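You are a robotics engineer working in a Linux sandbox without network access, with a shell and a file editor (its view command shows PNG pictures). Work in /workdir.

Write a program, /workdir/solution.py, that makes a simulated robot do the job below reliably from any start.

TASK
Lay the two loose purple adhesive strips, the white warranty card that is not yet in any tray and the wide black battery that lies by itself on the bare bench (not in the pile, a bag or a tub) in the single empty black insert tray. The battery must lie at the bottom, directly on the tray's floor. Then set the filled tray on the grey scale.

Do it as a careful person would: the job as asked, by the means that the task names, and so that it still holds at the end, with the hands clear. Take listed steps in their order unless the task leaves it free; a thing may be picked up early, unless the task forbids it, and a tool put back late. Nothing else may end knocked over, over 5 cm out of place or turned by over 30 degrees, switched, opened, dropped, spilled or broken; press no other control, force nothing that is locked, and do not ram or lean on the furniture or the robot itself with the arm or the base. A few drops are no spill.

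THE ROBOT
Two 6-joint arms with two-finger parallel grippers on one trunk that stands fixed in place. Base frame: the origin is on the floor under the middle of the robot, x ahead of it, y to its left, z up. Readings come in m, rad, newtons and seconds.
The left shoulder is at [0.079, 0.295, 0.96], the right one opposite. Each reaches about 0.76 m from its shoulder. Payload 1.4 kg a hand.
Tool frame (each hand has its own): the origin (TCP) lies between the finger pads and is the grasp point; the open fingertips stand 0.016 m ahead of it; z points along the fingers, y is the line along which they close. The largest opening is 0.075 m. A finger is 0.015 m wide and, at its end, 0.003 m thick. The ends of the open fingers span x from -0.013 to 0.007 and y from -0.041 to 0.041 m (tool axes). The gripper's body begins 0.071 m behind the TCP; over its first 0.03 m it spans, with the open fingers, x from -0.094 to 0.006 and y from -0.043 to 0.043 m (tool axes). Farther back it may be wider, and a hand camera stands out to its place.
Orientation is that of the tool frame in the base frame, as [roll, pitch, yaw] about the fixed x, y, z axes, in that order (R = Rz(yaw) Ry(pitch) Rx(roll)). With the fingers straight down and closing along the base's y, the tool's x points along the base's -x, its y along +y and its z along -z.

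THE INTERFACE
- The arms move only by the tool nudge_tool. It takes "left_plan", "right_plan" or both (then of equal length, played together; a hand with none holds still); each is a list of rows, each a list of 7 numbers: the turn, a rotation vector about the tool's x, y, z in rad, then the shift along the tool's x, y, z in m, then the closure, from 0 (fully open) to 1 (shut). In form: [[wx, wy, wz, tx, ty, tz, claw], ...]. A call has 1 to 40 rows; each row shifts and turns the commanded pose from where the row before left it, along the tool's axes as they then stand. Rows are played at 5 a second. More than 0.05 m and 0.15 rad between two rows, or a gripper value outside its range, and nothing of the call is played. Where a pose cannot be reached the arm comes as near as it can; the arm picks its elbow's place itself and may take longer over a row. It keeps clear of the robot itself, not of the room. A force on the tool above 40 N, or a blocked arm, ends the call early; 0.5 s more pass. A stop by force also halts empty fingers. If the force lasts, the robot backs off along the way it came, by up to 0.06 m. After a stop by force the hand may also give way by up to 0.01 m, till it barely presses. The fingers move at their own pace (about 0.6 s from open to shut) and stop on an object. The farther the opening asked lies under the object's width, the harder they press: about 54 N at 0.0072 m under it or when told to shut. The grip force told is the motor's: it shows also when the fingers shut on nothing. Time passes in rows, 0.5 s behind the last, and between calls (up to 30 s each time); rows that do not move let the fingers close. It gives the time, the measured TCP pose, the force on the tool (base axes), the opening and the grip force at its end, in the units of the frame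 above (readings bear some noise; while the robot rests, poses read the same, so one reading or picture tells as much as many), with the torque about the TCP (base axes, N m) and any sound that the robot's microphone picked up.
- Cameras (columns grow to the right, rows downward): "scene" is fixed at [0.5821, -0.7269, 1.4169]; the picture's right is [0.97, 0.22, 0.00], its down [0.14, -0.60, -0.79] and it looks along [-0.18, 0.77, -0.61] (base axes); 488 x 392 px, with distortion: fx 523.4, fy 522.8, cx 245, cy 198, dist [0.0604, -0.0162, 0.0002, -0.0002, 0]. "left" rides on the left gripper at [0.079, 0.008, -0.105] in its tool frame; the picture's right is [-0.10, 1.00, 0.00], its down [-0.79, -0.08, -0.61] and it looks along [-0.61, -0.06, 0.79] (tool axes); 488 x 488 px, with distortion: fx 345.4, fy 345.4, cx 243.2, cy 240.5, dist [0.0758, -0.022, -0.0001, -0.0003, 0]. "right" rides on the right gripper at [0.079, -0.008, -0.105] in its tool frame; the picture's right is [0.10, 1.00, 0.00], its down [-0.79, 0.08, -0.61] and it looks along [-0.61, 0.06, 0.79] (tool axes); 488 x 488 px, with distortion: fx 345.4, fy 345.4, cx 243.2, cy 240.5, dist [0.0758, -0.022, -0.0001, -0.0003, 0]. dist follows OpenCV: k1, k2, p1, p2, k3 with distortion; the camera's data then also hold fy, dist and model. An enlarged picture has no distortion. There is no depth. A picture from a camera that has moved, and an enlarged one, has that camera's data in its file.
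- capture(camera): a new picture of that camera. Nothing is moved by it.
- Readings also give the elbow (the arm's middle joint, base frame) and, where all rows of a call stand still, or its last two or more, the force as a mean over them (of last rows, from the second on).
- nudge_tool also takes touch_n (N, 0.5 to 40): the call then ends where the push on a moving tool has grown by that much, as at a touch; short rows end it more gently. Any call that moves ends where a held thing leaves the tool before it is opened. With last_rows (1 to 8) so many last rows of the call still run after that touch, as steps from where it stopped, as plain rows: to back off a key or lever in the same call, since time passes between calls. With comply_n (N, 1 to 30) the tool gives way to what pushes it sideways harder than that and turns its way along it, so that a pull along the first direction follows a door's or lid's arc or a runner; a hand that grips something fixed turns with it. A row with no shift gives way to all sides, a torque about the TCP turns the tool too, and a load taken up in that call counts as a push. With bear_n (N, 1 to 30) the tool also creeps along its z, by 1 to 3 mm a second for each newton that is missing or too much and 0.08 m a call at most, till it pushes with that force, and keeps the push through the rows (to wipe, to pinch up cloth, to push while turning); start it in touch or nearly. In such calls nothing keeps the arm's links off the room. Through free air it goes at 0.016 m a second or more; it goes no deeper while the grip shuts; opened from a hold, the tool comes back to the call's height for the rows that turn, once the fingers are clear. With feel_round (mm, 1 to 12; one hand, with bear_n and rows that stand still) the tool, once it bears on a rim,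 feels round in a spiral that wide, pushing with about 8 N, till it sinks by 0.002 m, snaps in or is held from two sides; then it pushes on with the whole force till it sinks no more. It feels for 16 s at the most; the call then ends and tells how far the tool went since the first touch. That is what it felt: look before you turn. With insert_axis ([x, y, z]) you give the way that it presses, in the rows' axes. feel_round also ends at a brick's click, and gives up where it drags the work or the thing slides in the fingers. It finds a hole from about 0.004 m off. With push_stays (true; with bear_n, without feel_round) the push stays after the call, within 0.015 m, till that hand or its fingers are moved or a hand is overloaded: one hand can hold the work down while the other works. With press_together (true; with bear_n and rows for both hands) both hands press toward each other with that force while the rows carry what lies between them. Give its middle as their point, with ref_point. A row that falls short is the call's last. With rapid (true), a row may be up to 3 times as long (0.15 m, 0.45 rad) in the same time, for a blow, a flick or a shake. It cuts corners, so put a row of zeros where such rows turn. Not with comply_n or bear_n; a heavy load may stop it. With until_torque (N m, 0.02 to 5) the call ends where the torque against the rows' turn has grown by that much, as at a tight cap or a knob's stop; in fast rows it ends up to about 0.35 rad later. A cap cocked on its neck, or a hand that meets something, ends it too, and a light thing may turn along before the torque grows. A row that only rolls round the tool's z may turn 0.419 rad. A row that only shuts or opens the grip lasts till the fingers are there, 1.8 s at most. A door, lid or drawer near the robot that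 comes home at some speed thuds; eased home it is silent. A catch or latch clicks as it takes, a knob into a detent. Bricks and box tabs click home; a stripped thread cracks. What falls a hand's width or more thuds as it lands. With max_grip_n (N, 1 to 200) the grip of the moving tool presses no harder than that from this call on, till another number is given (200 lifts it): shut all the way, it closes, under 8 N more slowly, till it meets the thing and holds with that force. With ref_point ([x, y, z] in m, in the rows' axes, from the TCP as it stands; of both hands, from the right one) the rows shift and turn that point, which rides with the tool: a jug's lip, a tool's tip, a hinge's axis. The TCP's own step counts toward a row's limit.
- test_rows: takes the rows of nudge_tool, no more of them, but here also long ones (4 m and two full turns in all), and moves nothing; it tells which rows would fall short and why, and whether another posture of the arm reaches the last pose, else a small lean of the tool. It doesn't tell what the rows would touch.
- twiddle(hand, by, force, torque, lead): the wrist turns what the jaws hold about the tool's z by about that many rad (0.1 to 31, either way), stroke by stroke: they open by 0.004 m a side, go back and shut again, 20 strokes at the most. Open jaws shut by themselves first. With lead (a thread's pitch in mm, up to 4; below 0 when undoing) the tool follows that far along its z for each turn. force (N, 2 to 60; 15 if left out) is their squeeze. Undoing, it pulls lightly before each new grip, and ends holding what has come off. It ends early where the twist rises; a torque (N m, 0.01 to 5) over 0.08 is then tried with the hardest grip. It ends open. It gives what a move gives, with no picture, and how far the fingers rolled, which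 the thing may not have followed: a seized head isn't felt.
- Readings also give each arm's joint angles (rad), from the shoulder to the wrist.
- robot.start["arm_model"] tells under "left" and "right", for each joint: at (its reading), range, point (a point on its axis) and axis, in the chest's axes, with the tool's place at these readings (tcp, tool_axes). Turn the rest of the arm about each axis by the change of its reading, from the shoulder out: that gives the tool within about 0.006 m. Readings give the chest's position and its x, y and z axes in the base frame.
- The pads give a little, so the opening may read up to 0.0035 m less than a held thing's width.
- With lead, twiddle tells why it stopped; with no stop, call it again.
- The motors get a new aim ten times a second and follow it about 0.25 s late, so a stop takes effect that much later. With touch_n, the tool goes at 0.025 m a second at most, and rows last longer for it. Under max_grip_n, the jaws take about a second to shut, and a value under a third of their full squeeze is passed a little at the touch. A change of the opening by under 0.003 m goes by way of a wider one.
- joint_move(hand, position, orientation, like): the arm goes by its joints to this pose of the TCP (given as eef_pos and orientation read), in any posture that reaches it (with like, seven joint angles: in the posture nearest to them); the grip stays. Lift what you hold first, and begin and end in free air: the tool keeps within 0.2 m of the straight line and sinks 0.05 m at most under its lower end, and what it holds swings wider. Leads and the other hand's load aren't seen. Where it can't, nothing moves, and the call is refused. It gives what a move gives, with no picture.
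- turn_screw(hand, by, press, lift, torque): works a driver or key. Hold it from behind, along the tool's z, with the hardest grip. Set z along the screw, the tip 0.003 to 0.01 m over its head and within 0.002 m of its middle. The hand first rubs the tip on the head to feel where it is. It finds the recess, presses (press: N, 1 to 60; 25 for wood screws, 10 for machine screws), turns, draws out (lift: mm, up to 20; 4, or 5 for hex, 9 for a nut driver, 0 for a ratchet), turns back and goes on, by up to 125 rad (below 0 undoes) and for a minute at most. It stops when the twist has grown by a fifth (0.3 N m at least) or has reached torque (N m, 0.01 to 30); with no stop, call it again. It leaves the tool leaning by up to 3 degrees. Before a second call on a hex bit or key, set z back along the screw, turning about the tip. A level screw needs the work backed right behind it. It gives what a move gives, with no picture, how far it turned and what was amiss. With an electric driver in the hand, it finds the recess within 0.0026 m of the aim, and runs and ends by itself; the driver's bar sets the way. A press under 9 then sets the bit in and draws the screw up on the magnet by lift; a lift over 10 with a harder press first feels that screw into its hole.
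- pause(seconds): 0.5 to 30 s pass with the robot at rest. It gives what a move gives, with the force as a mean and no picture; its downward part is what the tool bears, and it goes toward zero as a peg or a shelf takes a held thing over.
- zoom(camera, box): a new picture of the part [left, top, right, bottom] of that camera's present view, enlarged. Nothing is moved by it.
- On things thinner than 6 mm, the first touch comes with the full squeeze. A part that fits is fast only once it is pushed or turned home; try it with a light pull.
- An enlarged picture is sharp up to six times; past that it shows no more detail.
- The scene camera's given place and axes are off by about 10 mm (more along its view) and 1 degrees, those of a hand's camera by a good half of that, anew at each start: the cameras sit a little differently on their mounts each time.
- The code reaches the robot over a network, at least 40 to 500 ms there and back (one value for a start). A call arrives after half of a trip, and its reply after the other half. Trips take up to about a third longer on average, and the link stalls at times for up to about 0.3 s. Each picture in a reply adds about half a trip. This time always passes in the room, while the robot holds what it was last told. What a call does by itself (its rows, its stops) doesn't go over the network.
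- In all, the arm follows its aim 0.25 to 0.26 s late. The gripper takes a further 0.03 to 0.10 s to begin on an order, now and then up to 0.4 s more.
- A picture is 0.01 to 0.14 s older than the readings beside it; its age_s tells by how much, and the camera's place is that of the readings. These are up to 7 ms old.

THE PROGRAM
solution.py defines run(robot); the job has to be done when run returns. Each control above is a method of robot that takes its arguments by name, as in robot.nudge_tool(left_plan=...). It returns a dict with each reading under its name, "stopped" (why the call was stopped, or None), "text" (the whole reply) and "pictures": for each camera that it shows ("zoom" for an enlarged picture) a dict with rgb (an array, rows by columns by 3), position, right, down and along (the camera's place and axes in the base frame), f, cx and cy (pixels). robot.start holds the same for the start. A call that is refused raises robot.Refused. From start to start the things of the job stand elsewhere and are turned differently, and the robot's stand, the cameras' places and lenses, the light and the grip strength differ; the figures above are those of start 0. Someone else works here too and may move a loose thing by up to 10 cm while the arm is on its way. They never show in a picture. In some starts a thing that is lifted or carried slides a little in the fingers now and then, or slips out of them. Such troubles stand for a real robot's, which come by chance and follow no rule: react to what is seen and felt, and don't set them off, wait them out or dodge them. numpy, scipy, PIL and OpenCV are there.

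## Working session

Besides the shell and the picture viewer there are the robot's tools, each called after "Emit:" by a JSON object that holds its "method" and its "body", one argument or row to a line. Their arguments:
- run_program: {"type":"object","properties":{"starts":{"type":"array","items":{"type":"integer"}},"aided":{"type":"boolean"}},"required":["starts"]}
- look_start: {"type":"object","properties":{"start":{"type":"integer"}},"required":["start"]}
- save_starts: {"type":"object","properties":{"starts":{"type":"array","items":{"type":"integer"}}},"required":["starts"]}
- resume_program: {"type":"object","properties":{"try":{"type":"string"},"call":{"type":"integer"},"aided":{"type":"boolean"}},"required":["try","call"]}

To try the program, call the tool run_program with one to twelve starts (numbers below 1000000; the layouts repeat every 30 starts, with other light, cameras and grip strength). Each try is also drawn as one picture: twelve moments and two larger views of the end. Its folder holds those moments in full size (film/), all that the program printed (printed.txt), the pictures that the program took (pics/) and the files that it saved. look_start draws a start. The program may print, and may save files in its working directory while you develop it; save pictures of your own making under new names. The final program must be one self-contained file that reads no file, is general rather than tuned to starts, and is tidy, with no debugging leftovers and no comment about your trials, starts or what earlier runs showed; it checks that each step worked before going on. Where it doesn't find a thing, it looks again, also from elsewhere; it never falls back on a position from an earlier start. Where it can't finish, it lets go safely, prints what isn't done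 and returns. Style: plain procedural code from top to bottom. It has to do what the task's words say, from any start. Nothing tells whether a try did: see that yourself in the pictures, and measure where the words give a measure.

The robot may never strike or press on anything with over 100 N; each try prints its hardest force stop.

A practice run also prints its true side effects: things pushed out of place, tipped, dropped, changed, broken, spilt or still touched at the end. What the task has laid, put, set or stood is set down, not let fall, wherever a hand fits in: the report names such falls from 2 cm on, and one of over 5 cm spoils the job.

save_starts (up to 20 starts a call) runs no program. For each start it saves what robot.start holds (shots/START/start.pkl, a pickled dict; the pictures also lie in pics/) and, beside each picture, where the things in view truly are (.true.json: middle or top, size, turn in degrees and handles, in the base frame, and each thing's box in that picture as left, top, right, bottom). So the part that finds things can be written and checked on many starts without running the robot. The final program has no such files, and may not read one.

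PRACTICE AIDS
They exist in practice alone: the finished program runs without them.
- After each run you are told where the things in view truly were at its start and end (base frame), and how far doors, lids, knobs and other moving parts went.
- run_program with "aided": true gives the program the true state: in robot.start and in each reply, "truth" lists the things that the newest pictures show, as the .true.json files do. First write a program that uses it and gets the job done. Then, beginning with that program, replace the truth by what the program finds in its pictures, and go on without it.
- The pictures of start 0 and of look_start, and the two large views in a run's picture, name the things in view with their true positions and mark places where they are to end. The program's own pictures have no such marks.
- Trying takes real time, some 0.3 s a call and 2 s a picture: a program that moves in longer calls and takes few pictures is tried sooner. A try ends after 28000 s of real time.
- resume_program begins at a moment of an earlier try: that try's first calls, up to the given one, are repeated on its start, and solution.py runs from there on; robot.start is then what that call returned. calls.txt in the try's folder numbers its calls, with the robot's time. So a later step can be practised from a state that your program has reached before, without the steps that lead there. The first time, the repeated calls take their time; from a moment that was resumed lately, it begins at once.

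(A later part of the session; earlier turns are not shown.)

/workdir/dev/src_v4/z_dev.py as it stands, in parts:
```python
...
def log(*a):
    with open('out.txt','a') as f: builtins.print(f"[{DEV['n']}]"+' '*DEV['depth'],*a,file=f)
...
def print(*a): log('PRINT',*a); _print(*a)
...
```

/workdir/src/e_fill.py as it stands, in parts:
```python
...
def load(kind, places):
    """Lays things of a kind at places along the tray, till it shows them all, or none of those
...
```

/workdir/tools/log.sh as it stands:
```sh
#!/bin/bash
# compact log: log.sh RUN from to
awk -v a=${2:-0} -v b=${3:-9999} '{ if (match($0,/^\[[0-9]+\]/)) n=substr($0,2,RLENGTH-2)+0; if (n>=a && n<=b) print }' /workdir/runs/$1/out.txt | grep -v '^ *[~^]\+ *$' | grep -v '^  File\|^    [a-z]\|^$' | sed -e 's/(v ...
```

Emit:
{"method": "run_program", "body": {
  "starts": [50,51,52,53,54,55,56,57,58,59,63,64],
  "aided": true
}}

```text
start 50: the program ran to its end; ended at 531 s after 304 calls; force stops 0; side effects: none; picture: runs/047_start50/film.png
truly, at the start (base frame, m): wide battery middle [0.481, -0.057, 0.762], turned -45.0 degrees; insert top [0.359, 0.079, 0.762], turned -45.0 degrees; adhesive strip middle [0.534, 0.11, 0.76], its own corners [[0.503, 0.104, 0.76], [0.522, 0.08, 0.76], [0.565, 0.116, 0.76], [0.546, 0.139, 0.76]], 100% lying open; adhesive strip middle [0.569, 0.081, 0.76], its own corners [[0.54, 0.07, 0.76], [0.562, 0.05, 0.76], [0.599, 0.093, 0.76], [0.576, 0.112, 0.76]], 100% lying open; warranty card middle [0.488, 0.163, 0.76], its own corners [[0.44, 0.156, 0.76], [0.489, 0.114, 0.76], [0.536, 0.17, 0.76], [0.487, 0.211, 0.76]], 100% lying open; insert tray middle [0.361, 0.078, 0.767], turned -45.0 degrees; check scale middle [0.61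, -0.258, 0.769], turned -162.0 degrees; check scale tare button middle [0.542, -0.214, 0.779], slid to -0.0 (shut 0.0, open 0.002); phone battery middle [0.566, 0.37, 0.821], turned -173.0 degrees; phone battery middle [0.568, 0.37, 0.816], turned -170.0 degrees; phone battery middle [0.567, 0.366, 0.807], turned -165.0 degrees; phone battery middle [0.569, 0.369, 0.812], turned -169.0 degrees; phone battery middle [0.571, 0.367, 0.803], turned -164.0 degrees; phone battery middle [0.571, 0.363, 0.794], turned -156.0 degrees; phone battery middle [0.571, 0.367, 0.798], turned -163.0 degrees; phone battery middle [0.571, 0.361, 0.789], turned -157.0 degrees
truly, at the end (base frame, m): wide battery middle [0.613, -0.247, 0.782], turned -101.0 degrees; insert top [0.615, -0.261, 0.78], turned -104.0 degrees; adhesive strip middle [0.611, -0.276, 0.785], its own corners [[0.587, -0.255, 0.785], [0.58, -0.284, 0.785], [0.635, -0.296, 0.785], [0.641, -0.267, 0.785]], 100% lying open; adhesive strip middle [0.618, -0.245, 0.785], its own corners [[0.593, -0.225, 0.785], [0.588, -0.255, 0.785], [0.643, -0.264, 0.785], [0.649, -0.235, 0.785]], 100% lying open; warranty card middle [0.613, -0.258, 0.784], its own corners [[0.652, -0.229, 0.784], [0.589, -0.216, 0.784], [0.574, -0.286, 0.784], [0.637, -0.3, 0.785]], 100% lying open; insert tray middle [0.614, -0.263, 0.785], turned -104.0 degrees; check scale middle [0.61, -0.258, 0.769], turned -162.0 degrees; front filled anti-static bag middle [0.237, 0.634, 0.764]; phone battery middle [0.566, 0.37, 0.821], turned -173.0 degrees; phone battery middle [0.573, 0.403, 0.825], turned -89.0 degrees; phone battery middle [0.568, 0.37, 0.816], turned -170.0 degrees; phone battery middle [0.569, 0.369, 0.812], turned -169.0 degrees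; phone battery middle [0.567, 0.366, 0.807], turned -165.0 degrees; insert tray middle [0.448, 0.651, 0.807], turned -49.0 degrees; phone battery middle [0.571, 0.367, 0.803], turned -164.0 degrees; phone battery middle [0.571, 0.367, 0.798], turned -163.0 degrees
truly, parts that move: check scale tare button slides from 0 (shut) to 2 (open) mm: -0 at the start, -0 to -0 on the way, -0 at the end
The filled tray stands on the scale.

start 51: the program ran to its end; ended at 448 s after 306 calls; force stops 0; side effects: none; picture: runs/047_start51/film.png
truly, at the start (base frame, m): wide battery middle [0.516, -0.092, 0.762], turned -45.0 degrees; insert top [0.395, 0.044, 0.762], turned -45.0 degrees; adhesive strip middle [0.569, 0.074, 0.76], its own corners [[0.538, 0.068, 0.76], [0.557, 0.045, 0.76], [0.6, 0.08, 0.76], [0.582, 0.104, 0.76]], 100% lying open; adhesive strip middle [0.605, 0.046, 0.76], its own corners [[0.575, 0.035, 0.76], [0.598, 0.015, 0.76], [0.634, 0.057, 0.76], [0.612, 0.077, 0.76]], 100% lying open; warranty card middle [0.523, 0.127, 0.76], its own corners [[0.476, 0.12, 0.76], [0.525, 0.079, 0.76], [0.571, 0.134, 0.76], [0.522, 0.175, 0.76]], 100% lying open; insert tray middle [0.396, 0.042, 0.767], turned -45.0 degrees; check scale middle [0.656, -0.274, 0.769], turned 116.0 degrees; phone battery middle [0.601, 0.334, 0.821], turned -173.0 degrees; phone battery middle [0.603, 0.33, 0.807], turned -165.0 degrees; phone battery middle [0.604, 0.335, 0.816], turned -170.0 degrees; phone battery middle [0.604, 0.334, 0.812], turned -169.0 degrees; phone battery middle [0.606, 0.332, 0.803], turned -164.0 degrees; phone battery middle [0.606, 0.327, 0.794], turned -156.0 degrees; phone battery middle [0.607, 0.326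, 0.789], turned -157.0 degrees; phone battery middle [0.607, 0.332, 0.798], turned -163.0 degrees; phone battery middle [0.607, 0.324, 0.785], turned -157.0 degrees
truly, at the end (base frame, m): wide battery middle [0.648, -0.28, 0.782], turned -37.0 degrees; insert top [0.648, -0.282, 0.78], turned -34.0 degrees; adhesive strip middle [0.668, -0.294, 0.785], its own corners [[0.64, -0.308, 0.785], [0.664, -0.325, 0.785], [0.697, -0.28, 0.785], [0.672, -0.262, 0.785]], 100% lying open; adhesive strip middle [0.642, -0.277, 0.785], its own corners [[0.614, -0.291, 0.785], [0.639, -0.308, 0.785], [0.67, -0.262, 0.785], [0.645, -0.245, 0.785]], 100% lying open; warranty card middle [0.652, -0.287, 0.784], its own corners [[0.64, -0.24, 0.785], [0.604, -0.294, 0.784], [0.664, -0.333, 0.784], [0.7, -0.28, 0.784]], 100% lying open; insert tray middle [0.65, -0.283, 0.785], turned -34.0 degrees; check scale middle [0.656, -0.274, 0.769], turned 116.0 degrees; front filled anti-static bag middle [0.272, 0.599, 0.764]; insert tray middle [0.484, 0.614, 0.794], turned -50.0 degrees; insert tray middle [0.482, 0.612, 0.78], turned -49.0 degrees; phone battery middle [0.608, 0.368, 0.825], turned -89.0 degrees; insert tray middle [0.483, 0.61, 0.767], turned -50.0 degrees; phone battery middle [0.601, 0.334, 0.821], turned -173.0 degrees; phone battery middle [0.604, 0.335, 0.816], turned -170.0 degrees; phone battery middle [0.604, 0.334, 0.812], turned -169.0 degrees; phone battery middle [0.603, 0.33, 0.807], turned -165.0 degrees
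truly, parts that move: check scale tare button slides from 0 (shut) to 2 (open) mm: -0 at the start, -0 to -0 on the way, -0 at the end
The filled tray stands on the scale.

start 52: the program ran to its end; ended at 535 s after 370 calls; force stops 0; side effects: none; picture: runs/047_start52/film.png
truly, at the start (base frame, m): wide battery middle [0.516, -0.092, 0.762], turned -45.0 degrees; insert top [0.395, 0.044, 0.762], turned -45.0 degrees; adhesive strip middle [0.569, 0.074, 0.76], its own corners [[0.538, 0.068, 0.76], [0.557, 0.045, 0.76], [0.6, 0.08, 0.76], [0.582, 0.104, 0.76]], 100% lying open; adhesive strip middle [0.605, 0.046, 0.76], its own corners [[0.575, 0.035, 0.76], [0.598, 0.015, 0.76], [0.634, 0.058, 0.76], [0.612, 0.077, 0.76]], 100% lying open; warranty card middle [0.523, 0.127, 0.76], its own corners [[0.476, 0.12, 0.76], [0.525, 0.079, 0.76], [0.571, 0.135, 0.76], [0.522, 0.176, 0.76]], 100% lying open; insert tray middle [0.396, 0.043, 0.767], turned -45.0 degrees; check scale middle [0.637, -0.316, 0.769], turned -121.0 degrees; check scale tare button middle [0.557, -0.328, 0.779], slid to -0.0 (shut 0.0, open 0.002)
truly, at the end (base frame, m): wide battery middle [0.639, -0.315, 0.782], turned -71.0 degrees; insert top [0.638, -0.314, 0.78], turned -71.0 degrees; adhesive strip middle [0.632, -0.304, 0.785], its own corners [[0.601, -0.3, 0.785], [0.612, -0.328, 0.785], [0.664, -0.308, 0.785], [0.653, -0.28, 0.785]], 100% lying open; adhesive strip middle [0.645, -0.338, 0.785], its own corners [[0.621, -0.358, 0.785], [0.614, -0.329, 0.785], [0.669, -0.317, 0.785], [0.675, -0.346, 0.785]], 100% lying open; warranty card middle [0.639, -0.318, 0.784], its own corners [[0.659, -0.274, 0.784], [0.597, -0.293,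 0.784], [0.619, -0.362, 0.784], [0.68, -0.343, 0.784]], 100% lying open; insert tray middle [0.639, -0.316, 0.785], turned -71.0 degrees; check scale middle [0.637, -0.316, 0.769], turned -121.0 degrees; check scale tare button middle [0.557, -0.328, 0.779], slid to -0.0 (shut 0.0, open 0.002)
truly, parts that move: check scale tare button slides from 0 (shut) to 2 (open) mm: -0 at the start, -0 to -0 on the way, -0 at the end; long-cell contact arm turns from 0 (shut) to 108 (open) degrees: 108 at the start, 108 to 108 on the way, 108 at the end
The filled tray stands on the scale.

start 53: the program ran to its end; ended at 358 s after 229 calls; force stops 0; side effects: none; picture: runs/047_start53/film.png
truly, at the start (base frame, m): wide battery middle [0.445, -0.021, 0.762], turned -45.0 degrees; insert top [0.324, 0.115, 0.762], turned -45.0 degrees; adhesive strip middle [0.499, 0.145, 0.76], its own corners [[0.467, 0.139, 0.76], [0.486, 0.116, 0.76], [0.53, 0.151, 0.76], [0.511, 0.174, 0.76]], 100% lying open; adhesive strip middle [0.534, 0.117, 0.76], its own corners [[0.504, 0.105, 0.76], [0.527, 0.086, 0.76], [0.564, 0.128, 0.76], [0.541, 0.148, 0.76]], 100% lying open; warranty card middle [0.453, 0.198, 0.76], its own corners [[0.405, 0.191, 0.76], [0.454, 0.15, 0.76], [0.5, 0.205, 0.76], [0.451, 0.246, 0.76]], 100% lying open; insert tray middle [0.325, 0.113, 0.767], turned -45.0 degrees; check scale middle [0.605, -0.19, 0.769], turned 134.0 degrees; phone battery middle [0.531, 0.405, 0.821], turned -173.0 degrees; phone battery middle [0.533, 0.406, 0.816], turned -170.0 degrees; phone battery middle [0.532, 0.401, 0.807], turned -165.0 degrees; phone battery middle [0.533, 0.405, 0.812], turned -169.0 degrees; phone battery middle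 [0.536, 0.403, 0.803], turned -164.0 degrees; phone battery middle [0.535, 0.398, 0.794], turned -156.0 degrees; phone battery middle [0.536, 0.402, 0.798], turned -163.0 degrees; phone battery middle [0.536, 0.396, 0.789], turned -157.0 degrees; phone battery middle [0.536, 0.394, 0.785], turned -157.0 degrees
truly, at the end (base frame, m): wide battery middle [0.587, -0.188, 0.782], turned -46.0 degrees; insert top [0.587, -0.187, 0.78], turned -46.0 degrees; adhesive strip middle [0.582, -0.181, 0.785], its own corners [[0.552, -0.192, 0.785], [0.574, -0.212, 0.785], [0.612, -0.171, 0.785], [0.589, -0.151, 0.785]], 100% lying open; adhesive strip middle [0.601, -0.203, 0.786], its own corners [[0.57, -0.211, 0.785], [0.59, -0.233, 0.785], [0.631, -0.195, 0.785], [0.611, -0.173, 0.785]], 100% lying open; warranty card middle [0.588, -0.191, 0.785], its own corners [[0.589, -0.143, 0.784], [0.54, -0.185, 0.784], [0.587, -0.239, 0.784], [0.635, -0.198, 0.784]], 100% lying open; insert tray middle [0.589, -0.188, 0.785], turned -46.0 degrees; check scale middle [0.605, -0.19, 0.769], turned 134.0 degrees; phone battery middle [0.531, 0.405, 0.821], turned -173.0 degrees; phone battery middle [0.537, 0.438, 0.825], turned -89.0 degrees; phone battery middle [0.533, 0.406, 0.816], turned -170.0 degrees; phone battery middle [0.533, 0.405, 0.812], turned -169.0 degrees; phone battery middle [0.532, 0.401, 0.807], turned -165.0 degrees; phone battery middle [0.536, 0.403, 0.803], turned -164.0 degrees; phone battery middle [0.536, 0.402, 0.798], turned -163.0 degrees; phone battery middle [0.535, 0.398, 0.794], turned -156.0 degrees; phone battery middle [0.536, 0.396, 0.789], turned -157.0 degrees
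truly, parts that move: check scale tare button slides from 0 (shut) to 2 (open) mm: -0 at the start, -0 to -0 on the way, -0 at the end
The filled tray stands on the scale.

start 54: the program ran to its end; ended at 340 s after 239 calls; force stops 0; side effects: none; picture: runs/047_start54/film.png
truly, at the start (base frame, m): wide battery middle [0.481, -0.056, 0.762], turned -45.0 degrees; insert top [0.359, 0.079, 0.762], turned -45.0 degrees; adhesive strip middle [0.534, 0.11, 0.76], its own corners [[0.503, 0.104, 0.76], [0.522, 0.081, 0.76], [0.565, 0.116, 0.76], [0.546, 0.139, 0.76]], 100% lying open; adhesive strip middle [0.569, 0.082, 0.76], its own corners [[0.54, 0.07, 0.76], [0.562, 0.051, 0.76], [0.599, 0.093, 0.76], [0.576, 0.113, 0.76]], 100% lying open; warranty card middle [0.488, 0.163, 0.76], its own corners [[0.44, 0.156, 0.76], [0.489, 0.115, 0.76], [0.535, 0.17, 0.76], [0.486, 0.211, 0.76]], 100% lying open; insert tray middle [0.361, 0.078, 0.767], turned -45.0 degrees; check scale middle [0.58, -0.266, 0.769], turned -132.0 degrees; check scale tare button middle [0.499, -0.262, 0.779], slid to -0.0 (shut 0.0, open 0.002); phone battery middle [0.566, 0.37, 0.821], turned -173.0 degrees; phone battery middle [0.568, 0.37, 0.816], turned -170.0 degrees; phone battery middle [0.567, 0.366, 0.807], turned -165.0 degrees; phone battery middle [0.569, 0.369, 0.812], turned -169.0 degrees; phone battery middle [0.571, 0.367, 0.803], turned -164.0 degrees; phone battery middle [0.571, 0.363, 0.794], turned -156.0 degrees; phone battery middle [0.571, 0.367, 0.798], turned -163.0 degrees; phone battery middle [0.571, 0.361, 0.789], turned -157.0 degrees
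truly, at the end (base frame, m): wide battery middle [0.57, -0.263, 0.782], turned -98.0 degrees; insert top [0.571, -0.265, 0.78], turned -98.0 degrees; adhesive strip middle [0.574, -0.245, 0.785], its own corners [[0.546, -0.229, 0.785], [0.545, -0.259, 0.785], [0.601, -0.261, 0.785], [0.602, -0.231, 0.785]], 100% lying open; adhesive strip middle [0.57, -0.282, 0.785], its own corners [[0.544, -0.264, 0.785], [0.54, -0.293, 0.785], [0.596, -0.3, 0.785], [0.6, -0.27, 0.785]], 100% lying open; warranty card middle [0.573, -0.261, 0.784], its own corners [[0.608, -0.228, 0.784], [0.544, -0.223, 0.784], [0.539, -0.295, 0.784], [0.603, -0.3, 0.784]], 100% lying open; insert tray middle [0.571, -0.267, 0.785], turned -98.0 degrees; check scale middle [0.58, -0.266, 0.769], turned -132.0 degrees; front filled anti-static bag middle [0.237, 0.634, 0.764]; check scale tare button middle [0.499, -0.262, 0.779], slid to -0.0 (shut 0.0, open 0.002); phone battery middle [0.571, 0.358, 0.776], turned -151.0 degrees; phone battery middle [0.571, 0.358, 0.771], turned -150.0 degrees
truly, parts that move: check scale tare button slides from 0 (shut) to 2 (open) mm: -0 at the start, -0 to -0 on the way, -0 at the end
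The filled tray stands on the scale.

start 55: the program ran to its end; ended at 397 s after 268 calls; force stops 0; side effects: none; picture: runs/047_start55/film.png
truly, at the start (base frame, m): wide battery middle [0.516, -0.092, 0.762], turned -45.0 degrees; insert top [0.395, 0.044, 0.762], turned -45.0 degrees; adhesive strip middle [0.569, 0.074, 0.76], its own corners [[0.538, 0.068, 0.76], [0.557, 0.045, 0.76], [0.6, 0.08, 0.76], [0.582, 0.104, 0.76]], 100% lying open; adhesive strip middle [0.605, 0.046, 0.76], its own corners [[0.575, 0.035, 0.76], [0.598, 0.015, 0.76], [0.634, 0.057, 0.76], [0.612, 0.077, 0.76]], 100% lying open; warranty card middle [0.523, 0.127, 0.76], its own corners [[0.476, 0.12, 0.76], [0.525, 0.079, 0.76], [0.571, 0.134, 0.76], [0.522, 0.175, 0.76]], 100% lying open; insert tray middle [0.396, 0.042, 0.767], turned -45.0 degrees; check scale middle [0.645, -0.279, 0.769], turned 136.0 degrees; phone battery middle [0.603, 0.331, 0.762], turned -145.0 degrees; phone battery middle [0.68, -0.008, 0.765], turned 45.0 degrees; short battery middle [0.602, 0.38, 0.789], turned -67.0 degrees; short battery middle [0.604, 0.379, 0.785], turned -66.0 degrees; short battery middle [0.606, 0.38, 0.78], turned -64.0 degrees; returns tub middle [0.697, -0.025, 0.785], turned -45.0 degrees; short battery middle [0.597, 0.387, 0.767], turned -57.0 degrees; short battery middle [0.608, 0.381, 0.776], turned -61.0 degrees; short battery middle [0.595, 0.388, 0.762], turned -56.0 degrees
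truly, at the end (base frame, m): wide battery middle [0.649, -0.281, 0.782], turned -5.0 degrees; insert top [0.649, -0.279, 0.78], turned -5.0 degrees; adhesive strip middle [0.631, -0.279, 0.785], its own corners [[0.614, -0.306, 0.785], [0.644, -0.308, 0.785], [0.648, -0.252, 0.785], [0.618, -0.25, 0.785]], 100% lying open; adhesive strip middle [0.666, -0.282, 0.785], its own corners [[0.648, -0.308, 0.785], [0.678, -0.312, 0.785], [0.684, -0.256, 0.785], [0.654, -0.253, 0.785]], 100% lying open; warranty card middle [0.647, -0.281, 0.784], its own corners [[0.681, -0.315, 0.784], [0.685, -0.252, 0.784], [0.613, -0.247, 0.784], [0.609, -0.311, 0.784]], 100% lying open; insert tray middle [0.651, -0.279, 0.785], turned -5.0 degrees; check scale middle [0.645, -0.279, 0.769], turned 136.0 degrees
truly, parts that move: check scale tare button slides from 0 (shut) to 2 (open) mm: -0 at the start, -0 to -0 on the way, -0 at the end; test key slides from 0 (shut) to 2 (open) mm: -0 at the start, -0 to -0 on the way, -0 at the end
The filled tray stands on the scale.

start 56: the program ran to its end; ended at 488 s after 275 calls; force stops 0; side effects: none; picture: runs/047_start56/film.png
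truly, at the start (base frame, m): wide battery middle [0.481, -0.056, 0.762], turned -45.0 degrees; insert top [0.359, 0.079, 0.762], turned -45.0 degrees; adhesive strip middle [0.534, 0.11, 0.76], its own corners [[0.503, 0.104, 0.76], [0.522, 0.081, 0.76], [0.565, 0.116, 0.76], [0.546, 0.139, 0.76]], 100% lying open; adhesive strip middle [0.569, 0.082, 0.76], its own corners [[0.54, 0.07, 0.76], [0.562, 0.051, 0.76], [0.599, 0.093, 0.76], [0.576, 0.113, 0.76]], 100% lying open; warranty card middle [0.488, 0.163, 0.76], its own corners [[0.44, 0.156, 0.76], [0.489, 0.115, 0.76], [0.535, 0.17, 0.76], [0.486, 0.211, 0.76]], 100% lying open; insert tray middle [0.361, 0.078, 0.767], turned -45.0 degrees; check scale middle [0.642, -0.319, 0.769], turned -52.0 degrees; phone battery middle [0.566, 0.37, 0.821], turned -173.0 degrees; phone battery middle [0.568, 0.37, 0.816], turned -170.0 degrees; phone battery middle [0.567, 0.366, 0.807], turned -165.0 degrees; phone battery middle [0.569, 0.369, 0.812], turned -169.0 degrees; phone battery middle [0.571, 0.367, 0.803], turned -164.0 degrees; phone battery middle [0.571, 0.363, 0.794], turned -156.0 degrees; phone battery middle [0.571, 0.367, 0.798], turned -163.0 degrees; phone battery middle [0.571, 0.361, 0.789], turned -157.0 degrees; phone battery middle [0.571, 0.359, 0.785], turned -157.0 degrees
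truly, at the end (base frame, m): wide battery middle [0.63, -0.319, 0.782], turned -26.0 degrees; insert top [0.636, -0.319, 0.78], turned -26.0 degrees; adhesive strip middle [0.649, -0.316, 0.789], its own corners [[0.623, -0.334, 0.793], [0.649, -0.348, 0.791], [0.674, -0.3, 0.78], [0.648, -0.285, 0.783]], 100% lying open; adhesive strip middle [0.625, -0.303, 0.797], its own corners [[0.6, -0.321, 0.807], [0.618, -0.331, 0.784], [0.65, -0.285, 0.788], [0.633, -0.275, 0.811]], 80% lying open; warranty card middle [0.631, -0.309, 0.788], its own corners [[0.615, -0.264, 0.782], [0.585, -0.319, 0.794], [0.648, -0.353, 0.797], [0.678, -0.299, 0.784]], 100% lying open; insert tray middle [0.638, -0.32, 0.785], turned -26.0 degrees; check scale middle [0.642, -0.319, 0.769], turned -52.0 degrees; front filled anti-static bag middle [0.237, 0.634, 0.764]; phone battery middle [0.566, 0.37, 0.821], turned -173.0 degrees; phone battery middle [0.568, 0.37, 0.816], turned -170.0 degrees; phone battery middle [0.569, 0.369, 0.812], turned -169.0 degrees; phone battery middle [0.567, 0.366, 0.807], turned -165.0 degrees; phone battery middle [0.571, 0.363, 0.794], turned -156.0 degrees; phone battery middle [0.571, 0.361, 0.789], turned -157.0 degrees; phone battery middle [0.571, 0.359, 0.785], turned -157.0 degrees; phone battery middle [0.571, 0.36, 0.78], turned -154.0 degrees
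truly, parts that move: check scale tare button slides from 0 (shut) to 2 (open) mm: -0 at the start, -0 to -0 on the way, -0 at the end
The filled tray stands on the scale.

start 57: the program ran to its end; ended at 393 s after 256 calls; force stops 0; side effects: none; picture: runs/047_start57/film.png
truly, at the start (base frame, m): wide battery middle [0.552, -0.057, 0.762], turned -45.0 degrees; insert top [0.43, 0.079, 0.762], turned -45.0 degrees; adhesive strip middle [0.605, 0.11, 0.76], its own corners [[0.573, 0.104, 0.76], [0.592, 0.08, 0.76], [0.636, 0.116, 0.76], [0.617, 0.139, 0.76]], 100% lying open; adhesive strip middle [0.64, 0.081, 0.76], its own corners [[0.61, 0.07, 0.76], [0.633, 0.05, 0.76], [0.67, 0.093, 0.76], [0.647, 0.112, 0.76]], 100% lying open; warranty card middle [0.559, 0.163, 0.76], its own corners [[0.511, 0.156, 0.76], [0.56, 0.114, 0.76], [0.606, 0.17, 0.76], [0.557, 0.211, 0.76]], 100% lying open; insert tray middle [0.431, 0.078, 0.767], turned -45.0 degrees; check scale middle [0.719, -0.276, 0.769], turned -150.0 degrees; check scale tare button middle [0.643, -0.249, 0.779], slid to -0.0 (shut 0.0, open 0.002); phone battery middle [0.716, 0.027, 0.765], turned 45.0 degrees; returns tub middle [0.732, 0.011, 0.785], turned -45.0 degrees; phone battery middle [0.637, 0.37, 0.821], turned -173.0 degrees; phone battery middle [0.748, -0.006, 0.765], turned 46.0 degrees; phone battery middle [0.639, 0.37, 0.816], turned -170.0 degrees; phone battery middle [0.638, 0.366, 0.807], turned -165.0 degrees; phone battery middle [0.639, 0.369, 0.812], turned -169.0 degrees
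truly, at the end (base frame, m): wide battery middle [0.678, -0.307, 0.782], turned -136.0 degrees; insert top [0.687, -0.298, 0.78], turned -136.0 degrees; adhesive strip middle [0.679, -0.286, 0.785], its own corners [[0.669, -0.256, 0.785], [0.648, -0.277, 0.785], [0.689, -0.316, 0.785], [0.71, -0.294, 0.785]], 100% lying open; adhesive strip middle [0.658, -0.308, 0.785], its own corners [[0.646, -0.278, 0.785], [0.627, -0.301, 0.785], [0.669, -0.337, 0.785], [0.689, -0.315, 0.785]], 100% lying open; warranty card middle [0.674, -0.296, 0.784], its own corners [[0.722, -0.294, 0.784], [0.678, -0.248, 0.784], [0.626, -0.297, 0.784], [0.67, -0.344, 0.784]], 100% lying open; insert tray middle [0.686, -0.299, 0.785], turned -136.0 degrees; check scale middle [0.719, -0.276, 0.769], turned -150.0 degrees; front filled anti-static bag middle [0.308, 0.634, 0.764]; adhesive strip middle [0.476, 0.682, 0.803], its own corners [[0.446, 0.67, 0.803], [0.469, 0.651, 0.803], [0.506, 0.693, 0.803], [0.483, 0.713, 0.803]], 100% lying open; insert tray middle [0.519, 0.651, 0.807], turned -49.0 degrees; phone battery middle [0.637, 0.37, 0.821], turned -173.0 degrees; insert tray middle [0.519, 0.649, 0.794], turned -50.0 degrees; phone battery middle [0.643, 0.403, 0.825], turned -89.0 degrees; phone battery middle [0.639, 0.37, 0.816], turned -170.0 degrees; warranty card middle [0.521, 0.66, 0.803], its own corners [[0.521, 0.708, 0.803], [0.473, 0.665, 0.803], [0.521, 0.612, 0.803], [0.569, 0.655, 0.803]], 100% lying open; insert tray middle [0.517, 0.647, 0.78], turned -49.0 degrees
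truly, parts that move: check scale tare button slides from 0 (shut) to 2 (open) mm: -0 at the start, -0 to -0 on the way, -0 at the end
The filled tray stands on the scale.

start 58: the program ran to its end; ended at 366 s after 247 calls; force stops 0; side effects: none; picture: runs/047_start58/film.png
truly, at the start (base frame, m): wide battery middle [0.481, -0.056, 0.762], turned -45.0 degrees; insert top [0.359, 0.079, 0.762], turned -45.0 degrees; adhesive strip middle [0.534, 0.11, 0.76], its own corners [[0.503, 0.104, 0.76], [0.522, 0.081, 0.76], [0.565, 0.116, 0.76], [0.546, 0.139, 0.76]], 100% lying open; adhesive strip middle [0.569, 0.082, 0.76], its own corners [[0.54, 0.07, 0.76], [0.562, 0.051, 0.76], [0.599, 0.093, 0.76], [0.576, 0.113, 0.76]], 100% lying open; warranty card middle [0.488, 0.163, 0.76], its own corners [[0.44, 0.156, 0.76], [0.489, 0.115, 0.76], [0.535, 0.17, 0.76], [0.486, 0.211, 0.76]], 100% lying open; insert tray middle [0.361, 0.078, 0.767], turned -45.0 degrees; check scale middle [0.6, -0.222, 0.769], turned -17.0 degrees; phone battery middle [0.566, 0.37, 0.821], turned -173.0 degrees; phone battery middle [0.568, 0.37, 0.816], turned -170.0 degrees; phone battery middle [0.567, 0.366, 0.807], turned -165.0 degrees; phone battery middle [0.569, 0.369, 0.812], turned -169.0 degrees; phone battery middle [0.571, 0.367, 0.803], turned -164.0 degrees; phone battery middle [0.571, 0.367, 0.798], turned -163.0 degrees; phone battery middle [0.571, 0.363, 0.794], turned -156.0 degrees; phone battery middle [0.571, 0.361, 0.789], turned -157.0 degrees; phone battery middle [0.571, 0.359, 0.785], turned -157.0 degrees
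truly, at the end (base frame, m): wide battery middle [0.599, -0.23, 0.782], turned 16.0 degrees; insert top [0.6, -0.228, 0.78], turned 15.0 degrees; adhesive strip middle [0.615, -0.225, 0.785], its own corners [[0.61, -0.256, 0.785], [0.639, -0.246, 0.785], [0.619, -0.193, 0.785], [0.591, -0.204, 0.785]], 100% lying open; adhesive strip middle [0.585, -0.236, 0.785], its own corners [[0.582, -0.268, 0.785], [0.61, -0.256, 0.785], [0.588, -0.205, 0.785], [0.561, -0.216, 0.785]], 100% lying open; warranty card middle [0.597, -0.226, 0.785], its own corners [[0.552, -0.21, 0.785], [0.575, -0.269, 0.784], [0.642, -0.242, 0.785], [0.618, -0.183, 0.784]], 100% lying open; insert tray middle [0.602, -0.227, 0.785], turned 15.0 degrees; check scale middle [0.6, -0.223, 0.769], turned -17.0 degrees; front filled anti-static bag middle [0.237, 0.634, 0.764]; phone battery middle [0.566, 0.37, 0.821], turned -173.0 degrees; phone battery middle [0.573, 0.403, 0.825], turned -89.0 degrees; phone battery middle [0.568, 0.37, 0.816], turned -170.0 degrees; phone battery middle [0.569, 0.369, 0.812], turned -169.0 degrees; phone battery middle [0.567, 0.366, 0.807], turned -165.0 degrees; phone battery middle [0.571, 0.367, 0.803], turned -164.0 degrees; phone battery middle [0.571, 0.367, 0.798], turned -163.0 degrees; insert tray middle [0.448, 0.651, 0.807], turned -49.0 degrees
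truly, parts that move: check scale tare button slides from 0 (shut) to 2 (open) mm: -0 at the start, -0 to -0 on the way, -0 at the end
The filled tray stands on the scale.

start 59: the program ran to its end; ended at 531 s after 350 calls; force stops 0; side effects: none; picture: runs/047_start59/film.png
truly, at the start (base frame, m): wide battery middle [0.516, -0.021, 0.762], turned -45.0 degrees; insert top [0.395, 0.115, 0.762], turned -45.0 degrees; adhesive strip middle [0.569, 0.145, 0.76], its own corners [[0.538, 0.139, 0.76], [0.557, 0.116, 0.76], [0.6, 0.151, 0.76], [0.582, 0.174, 0.76]], 100% lying open; adhesive strip middle [0.605, 0.117, 0.76], its own corners [[0.575, 0.105, 0.76], [0.598, 0.086, 0.76], [0.634, 0.128, 0.76], [0.612, 0.148, 0.76]], 100% lying open; warranty card middle [0.523, 0.198, 0.76], its own corners [[0.476, 0.191, 0.76], [0.525, 0.15, 0.76], [0.571, 0.205, 0.76], [0.522, 0.246, 0.76]], 100% lying open; insert tray middle [0.396, 0.113, 0.767], turned -45.0 degrees; check scale middle [0.668, -0.234, 0.769], turned -145.0 degrees; check scale tare button middle [0.59, -0.212, 0.779], slid to -0.0 (shut 0.0, open 0.002); returns tub middle [0.697, 0.046, 0.785], turned -45.0 degrees; phone battery middle [0.68, 0.062, 0.765], turned 45.0 degrees; phone battery middle [0.713, 0.03, 0.765], turned 46.0 degrees; phone battery middle [0.601, 0.405, 0.821], turned -173.0 degrees; phone battery middle [0.604, 0.406, 0.816], turned -170.0 degrees; phone battery middle [0.603, 0.401, 0.807], turned -165.0 degrees; phone battery middle [0.604, 0.405, 0.812], turned -169.0 degrees; phone battery middle [0.606, 0.403, 0.803], turned -164.0 degrees
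truly, at the end (base frame, m): wide battery middle [0.672, -0.225, 0.782], turned -78.0 degrees; insert top [0.674, -0.234, 0.78], turned -76.0 degrees; adhesive strip middle [0.676, -0.239, 0.785], its own corners [[0.646, -0.229, 0.785], [0.65, -0.258, 0.786], [0.706, -0.25, 0.785], [0.701, -0.22, 0.785]], 100% lying open; adhesive strip middle [0.673, -0.208, 0.785], its own corners [[0.642, -0.198, 0.785], [0.648, -0.228, 0.785], [0.703, -0.217, 0.785], [0.697, -0.188, 0.785]], 100% lying open; warranty card middle [0.67, -0.221, 0.784], its own corners [[0.692, -0.178, 0.784], [0.63, -0.195, 0.784], [0.648, -0.264, 0.784], [0.71, -0.248, 0.785]], 100% lying open; insert tray middle [0.675, -0.235, 0.785], turned -76.0 degrees; check scale middle [0.668, -0.234, 0.769], turned -145.0 degrees; front filled anti-static bag middle [0.272, 0.67, 0.764]; phone battery middle [0.601, 0.405, 0.821], turned -173.0 degrees; phone battery middle [0.604, 0.406, 0.816], turned -170.0 degrees; phone battery middle [0.604, 0.405, 0.812], turned -169.0 degrees; phone battery middle [0.603, 0.401, 0.807], turned -165.0 degrees; phone battery middle [0.606, 0.403, 0.803], turned -164.0 degrees; phone battery middle [0.607, 0.402, 0.798], turned -163.0 degrees; phone battery middle [0.606, 0.398, 0.794], turned -156.0 degrees; phone battery middle [0.607, 0.396, 0.789], turned -157.0 degrees
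truly, parts that move: check scale tare button slides from 0 (shut) to 2 (open) mm: -0 at the start, -0 to -0 on the way, -0 at the end
The filled tray stands on the scale.

start 63: the program ran to its end; ended at 415 s after 240 calls; force stops 0; side effects: none; picture: runs/047_start63/film.png
truly, at the start (base frame, m): wide battery middle [0.516, -0.092, 0.762], turned -45.0 degrees; insert top [0.395, 0.044, 0.762], turned -45.0 degrees; adhesive strip middle [0.569, 0.074, 0.76], its own corners [[0.538, 0.068, 0.76], [0.557, 0.045, 0.76], [0.6, 0.08, 0.76], [0.582, 0.104, 0.76]], 100% lying open; adhesive strip middle [0.605, 0.046, 0.76], its own corners [[0.575, 0.035, 0.76], [0.598, 0.015, 0.76], [0.634, 0.057, 0.76], [0.612, 0.077, 0.76]], 100% lying open; warranty card middle [0.523, 0.127, 0.76], its own corners [[0.476, 0.12, 0.76], [0.525, 0.079, 0.76], [0.571, 0.134, 0.76], [0.522, 0.175, 0.76]], 100% lying open; insert tray middle [0.396, 0.042, 0.767], turned -45.0 degrees; check scale middle [0.599, -0.251, 0.769], turned -43.0 degrees; check scale tare button middle [0.594, -0.332, 0.779], slid to -0.0 (shut 0.0, open 0.002); phone battery middle [0.68, -0.008, 0.765], turned 45.0 degrees; returns tub middle [0.697, -0.025, 0.785], turned -45.0 degrees; phone battery middle [0.601, 0.334, 0.821], turned -173.0 degrees; phone battery middle [0.604, 0.335, 0.816], turned -170.0 degrees; phone battery middle [0.603, 0.33, 0.807], turned -165.0 degrees; phone battery middle [0.604, 0.334, 0.812], turned -169.0 degrees; phone battery middle [0.606, 0.332, 0.803], turned -164.0 degrees; phone battery middle [0.713, -0.041, 0.765], turned 46.0 degrees
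truly, at the end (base frame, m): wide battery middle [0.596, -0.255, 0.782], turned -14.0 degrees; insert top [0.597, -0.256, 0.78], turned -14.0 degrees; adhesive strip middle [0.58, -0.254, 0.785], its own corners [[0.559, -0.277, 0.785], [0.588, -0.284, 0.785], [0.601, -0.23, 0.785], [0.572, -0.223, 0.785]], 100% lying open; adhesive strip middle [0.613, -0.262, 0.785], its own corners [[0.591, -0.285, 0.785], [0.62, -0.293, 0.785], [0.634, -0.238, 0.785], [0.605, -0.231, 0.785]], 100% lying open; warranty card middle [0.593, -0.257, 0.785], its own corners [[0.562, -0.22, 0.785], [0.552, -0.283, 0.784], [0.623, -0.294, 0.784], [0.633, -0.231, 0.785]], 100% lying open; insert tray middle [0.599, -0.257, 0.785], turned -14.0 degrees; check scale middle [0.599, -0.251, 0.769], turned -43.0 degrees; front filled anti-static bag middle [0.272, 0.599, 0.764]; phone battery middle [0.608, 0.368, 0.825], turned -89.0 degrees; phone battery middle [0.601, 0.334, 0.821], turned -173.0 degrees; phone battery middle [0.604, 0.335, 0.816], turned -170.0 degrees; phone battery middle [0.604, 0.334, 0.812], turned -169.0 degrees; phone battery middle [0.603, 0.33, 0.807], turned -165.0 degrees; check scale tare button middle [0.594, -0.332, 0.779], slid to -0.0 (shut 0.0, open 0.002); phone battery middle [0.606, 0.332, 0.803], turned -164.0 degrees; phone battery middle [0.607, 0.332, 0.798], turned -163.0 degrees
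truly, parts that move: check scale tare button slides from 0 (shut) to 2 (open) mm: -0 at the start, -0 to -0 on the way, -0 at the end
The filled tray stands on the scale.

start 64: the program ran to its end; ended at 454 s after 268 calls; force stops 0; side effects: none; picture: runs/047_start64/film.png
truly, at the start (base frame, m): wide battery middle [0.516, -0.021, 0.762], turned -45.0 degrees; insert top [0.395, 0.115, 0.762], turned -45.0 degrees; adhesive strip middle [0.569, 0.145, 0.76], its own corners [[0.538, 0.139, 0.76], [0.557, 0.116, 0.76], [0.6, 0.151, 0.76], [0.582, 0.174, 0.76]], 100% lying open; adhesive strip middle [0.605, 0.117, 0.76], its own corners [[0.575, 0.105, 0.76], [0.598, 0.086, 0.76], [0.634, 0.128, 0.76], [0.612, 0.148, 0.76]], 100% lying open; warranty card middle [0.523, 0.198, 0.76], its own corners [[0.476, 0.191, 0.76], [0.525, 0.15, 0.76], [0.571, 0.205, 0.76], [0.522, 0.246, 0.76]], 100% lying open; insert tray middle [0.396, 0.113, 0.767], turned -45.0 degrees; check scale middle [0.593, -0.206, 0.769], turned 138.0 degrees; check scale tare button middle [0.597, -0.125, 0.779], slid to -0.0 (shut 0.0, open 0.002); phone battery middle [0.601, 0.405, 0.821], turned -173.0 degrees; phone battery middle [0.604, 0.406, 0.816], turned -170.0 degrees; phone battery middle [0.603, 0.401, 0.807], turned -165.0 degrees; phone battery middle [0.604, 0.405, 0.812], turned -169.0 degrees; phone battery middle [0.606, 0.403, 0.803], turned -164.0 degrees; phone battery middle [0.606, 0.398, 0.794], turned -156.0 degrees; phone battery middle [0.607, 0.402, 0.798], turned -163.0 degrees; phone battery middle [0.607, 0.396, 0.789], turned -157.0 degrees
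truly, at the end (base frame, m): wide battery middle [0.583, -0.203, 0.782], turned -12.0 degrees; insert top [0.588, -0.203, 0.78], turned -12.0 degrees; adhesive strip middle [0.607, -0.207, 0.785], its own corners [[0.586, -0.231, 0.786], [0.615, -0.238, 0.786], [0.628, -0.184, 0.785], [0.598, -0.177, 0.785]], 100% lying open; adhesive strip middle [0.568, -0.2, 0.785], its own corners [[0.554, -0.228, 0.785], [0.584, -0.227, 0.785], [0.583, -0.172, 0.785], [0.553, -0.172, 0.785]], 100% lying open; warranty card middle [0.588, -0.203, 0.785], its own corners [[0.561, -0.163, 0.785], [0.545, -0.225, 0.785], [0.614, -0.244, 0.785], [0.631, -0.182, 0.784]], 100% lying open; insert tray middle [0.59, -0.203, 0.785], turned -12.0 degrees; check scale middle [0.593, -0.206, 0.769], turned 137.0 degrees; front filled anti-static bag middle [0.272, 0.67, 0.764]; phone battery middle [0.601, 0.405, 0.821], turned -173.0 degrees; phone battery middle [0.604, 0.406, 0.816], turned -170.0 degrees; phone battery middle [0.604, 0.405, 0.812], turned -169.0 degrees; phone battery middle [0.603, 0.401, 0.807], turned -165.0 degrees; phone battery middle [0.606, 0.403, 0.803], turned -164.0 degrees; phone battery middle [0.607, 0.402, 0.798], turned -163.0 degrees; phone battery middle [0.606, 0.398, 0.794], turned -156.0 degrees; phone battery middle [0.607, 0.396, 0.789], turned -157.0 degrees
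truly, parts that move: check scale tare button slides from 0 (shut) to 2 (open) mm: -0 at the start, -0 to -0 on the way, -0 at the end
The filled tray stands on the scale.
```

```bash
cd /workdir && python tools/sum.py runs/047_*; tools/log.sh 047_start56 40 275 215 | grep -E "TRUTH|> (pick|lay|stroke|take|set_d)|count_in|STOPPED|by_print" | cut -c1-200 | head -50; python - <<'E'
import pickle
L=pickle.load(open('/workdir/runs/047_start56/log.pkl','rb')); print([l['n'] for l in L])
E
```

```text
start50 B27 p.79 in1 C62 L p.76 in1 S103 in1 S136 in2 T201 L LOST214 LOST214 w.61 onF T242 w.66 onT OK end304 | tilt 1/41 1/41 1/35 1/36 | battery 206->220 [8,7,0]; card 206->220 [6,8,0]; tray 206->220 [7,6,0]
start51 B10 p.75 in1 C48 L p.72 in0 C93 p.80 in1 S138 in1 S178 L in2 T254 w.51 onT OK end306 | tilt 1/34 1/35 2/36 1/35 | 
start52 B10 p.72 in1 C49 p.74 in1 S92 in1 S125 re in1 S179 in1 S218 in1 p- p- p- CURL281 T327 w.57 onT OK end370 | tilt 0/40 0/40 0/35 0/38 | 
start53 B10 p.83 in1 C41 p.76 in1 S75 in1 S113 in2 T179 w.62 onT OK end229 | tilt 3/44 2/43 4/32 5/34 | 
start54 B14 p.81 in1 C50 p.80 in1 S90 in1 S127 in2 T186 w.74 onT OK end239 | tilt 1/35 1/35 1/35 1/36 | 
start55 B10 p.67 in1 C48 L p.71 in1 S95 re L in1 S147 in2 T216 w.64 onT OK end268 | tilt 0/41 1/41 1/38 1/37 | 
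start56 B10 p- in0 B18 p.68 in1 C52 L p.79 in1 S98 re in1 S155 in2 T221 MISS239 w.65 onT OK end275 | tilt 1/38 2/36 1/37 1/39 | battery 10->13 [-83,-51,0]
start57 B10 p.68 in1 C45 p.78 in1 S93 L in1 S132 in2 T203 w.53 onT OK end256 | tilt 2/41 8/12 7/19 7/17 | 
start58 B10 p.67 in1 C44 L p.68 in1 S84 in1 S120 in2 T200 MISS212 w.54 onT OK end247 | tilt 1/32 2/31 2/32 1/36 | 
start59 B10 p.75 in1 C48 L p.70 in1 S91 re in1 S146 in1 S174 L in2 T244 L LOST270 LOST271 w.58 onF T298 w.52 onT OK end350 | tilt 0/0 2/41 0/44 1/36 1/37 | 
start63 B10 p.69 in1 C49 p.68 in1 S93 in1 S128 in2 T191 w.53 onT OK end240 | tilt 2/31 4/27 2/33 3/34 | 
start64 B10 p.68 in1 C44 L p.76 in1 S84 MISS92 L in0 S121 L in1 S151 in2 T214 w.54 onT OK end268 | tilt 2/40 3/34 2/38 3/36 | 
 TRUTH batt[.355,.081,.764] y-45 t0 stri[.534,0.11,0.76] stri[.569,.082,0.76] card[.488,.163,0.76] tray[.361,.078,.767] y-45 t0
[50] < by_print ([.363,.079,.760] .150) = <battery .359,.082 y134 s0.68 m0.91 v1.0> [.005,.001,.000]
[50] < count_inside (1 None) 
 TRUTH batt[.355,.081,.764] y-45 t0 stri[.534,0.11,0.76] stri[.569,.082,0.76] card[.488,.163,0.76] tray[.361,.078,.767] y-45 t0
[52] > pick (left <card .493,.163 y48 s1.08 m1.00 v1.0> .140 6)
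[75] STOPPED stopped in row 11 (left hand): the held thing left the tool; the commanded pose is now the measured one
 TRUTH batt[.355,.081,.764] y-45 t0 stri[.534,0.11,0.76] stri[.569,.082,0.76] card[.488,.164,.811] tray[.361,.078,.767] y-45 t0
[79] > lay (left .140 0)
 TRUTH batt[.355,.081,.764] y-45 t0 stri[.534,0.11,0.76] stri[.569,.082,0.76] card[.358,.078,.766] tray[.361,.078,.767] y-45 t0
[96] < by_print ([.364,.082,.760] .150) = <card .362,.081 y312 s0.79 m1.00 v1.0> [.000,.002,.000]
[96] < count_inside (1 None) 
 TRUTH batt[.355,.081,.764] y-45 t0 stri[.534,0.11,0.76] stri[.569,.082,0.76] card[.358,.078,.766] tray[.361,.078,.767] y-45 t0
[98] > pick (left <strip .576,.079 y47 s1.04 m0.95 v1.0> .559 6)
 TRUTH batt[.355,.081,.764] y-45 t0 stri[.534,0.11,0.76] stri[.568,.081,.804] card[.358,.078,.766] tray[.361,.078,.767] y-45 t0
[136] > lay (left .559 -.017)
 TRUTH batt[.355,.081,.764] y-45 t0 stri[.534,0.11,0.76] stri[0.35,.088,.767] card[.358,.078,.766] tray[.361,.078,.767] y-45 t0
[153] < count_inside (1 None) 
[155] > pick (left <strip .541,.109 y37 s1.02 m0.95 v1.0> .384 6)
 TRUTH batt[.355,.081,.764] y-45 t0 stri[.536,.105,.815] stri[0.35,.088,.767] card[.358,.078,.766] tray[.361,.078,.767] y-45 t0
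[175] > lay (left .384 .017)
 TRUTH batt[.355,.081,.764] y-45 t0 stri[.372,.065,.767] stri[0.35,.088,.767] card[.358,.078,.766] tray[.361,.078,.767] y-45 t0
[190] < count_inside (2 None) 
 TRUTH batt[.355,.081,.764] y-45 t0 stri[.372,.065,.767] stri[0.35,.088,.767] card[.358,.078,.766] tray[.361,.078,.767] y-45 t0
[221] > take_tray (right 1 .869 .349)
 TRUTH batt[.354,.077,0.8] y-45 t1 stri[.374,.073,.807] stri[.355,.091,.815] card[.359,.085,.806] tray[0.36,.074,.802] y-46 t1
 TRUTH batt[.493,-0.12,.804] y-45 t1 stri[.512,-.124,0.81] stri[.493,-.105,.818] card[.498,-.112,0.81] tray[.499,-.123,.806] y-46 t1
 TRUTH batt[.496,-.123,.803] y-27 t2 stri[.515,-0.12,.809] stri[.491,-.107,.818] card[.497,-.113,.809] tray[.502,-.124,.806] y-28 t2
 TRUTH batt[.497,-.124,.803] y-27 t1 stri[.516,-.122,.809] stri[.492,-.109,.817] card[.498,-.115,.809] tray[.503,-.125,.805] y-28 t1
 TRUTH batt[.639,-.318,.806] y-27 t1 stri[.658,-.316,.812] stri[.634,-.303,.821] card[0.64,-.309,.812] tray[.645,-0.32,.808] y-28 t1
[260] > set_down (right .018)
 TRUTH batt[0.63,-.319,.782] y-26 t0 stri[.649,-.316,.789] stri[.625,-.303,.797] card[.631,-.309,.788] tray[.638,-0.32,.785] y-26 t0
 TRUTH batt[0.63,-.319,.782] y-26 t0 stri[.649,-.316,.789] stri[.625,-.303,.797] card[.631,-.309,.788] tray[.638,-0.32,.785] y-26 t0
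[4, 6, 8, 10, 13, 16, 18, 21, 24, 37, 40, 50, 52, 55, 60, 74, 79, 81, 84, 96, 98, 101, 107, 111, 122, 131, 136, 139, 142, 153, 155, 158, 164, 170, 175, 178, 180, 190, 194, 196, 198, 200, 202, 215, 217, 219, 221, 224, 227, 248, 251, 253, 260, 274]
```

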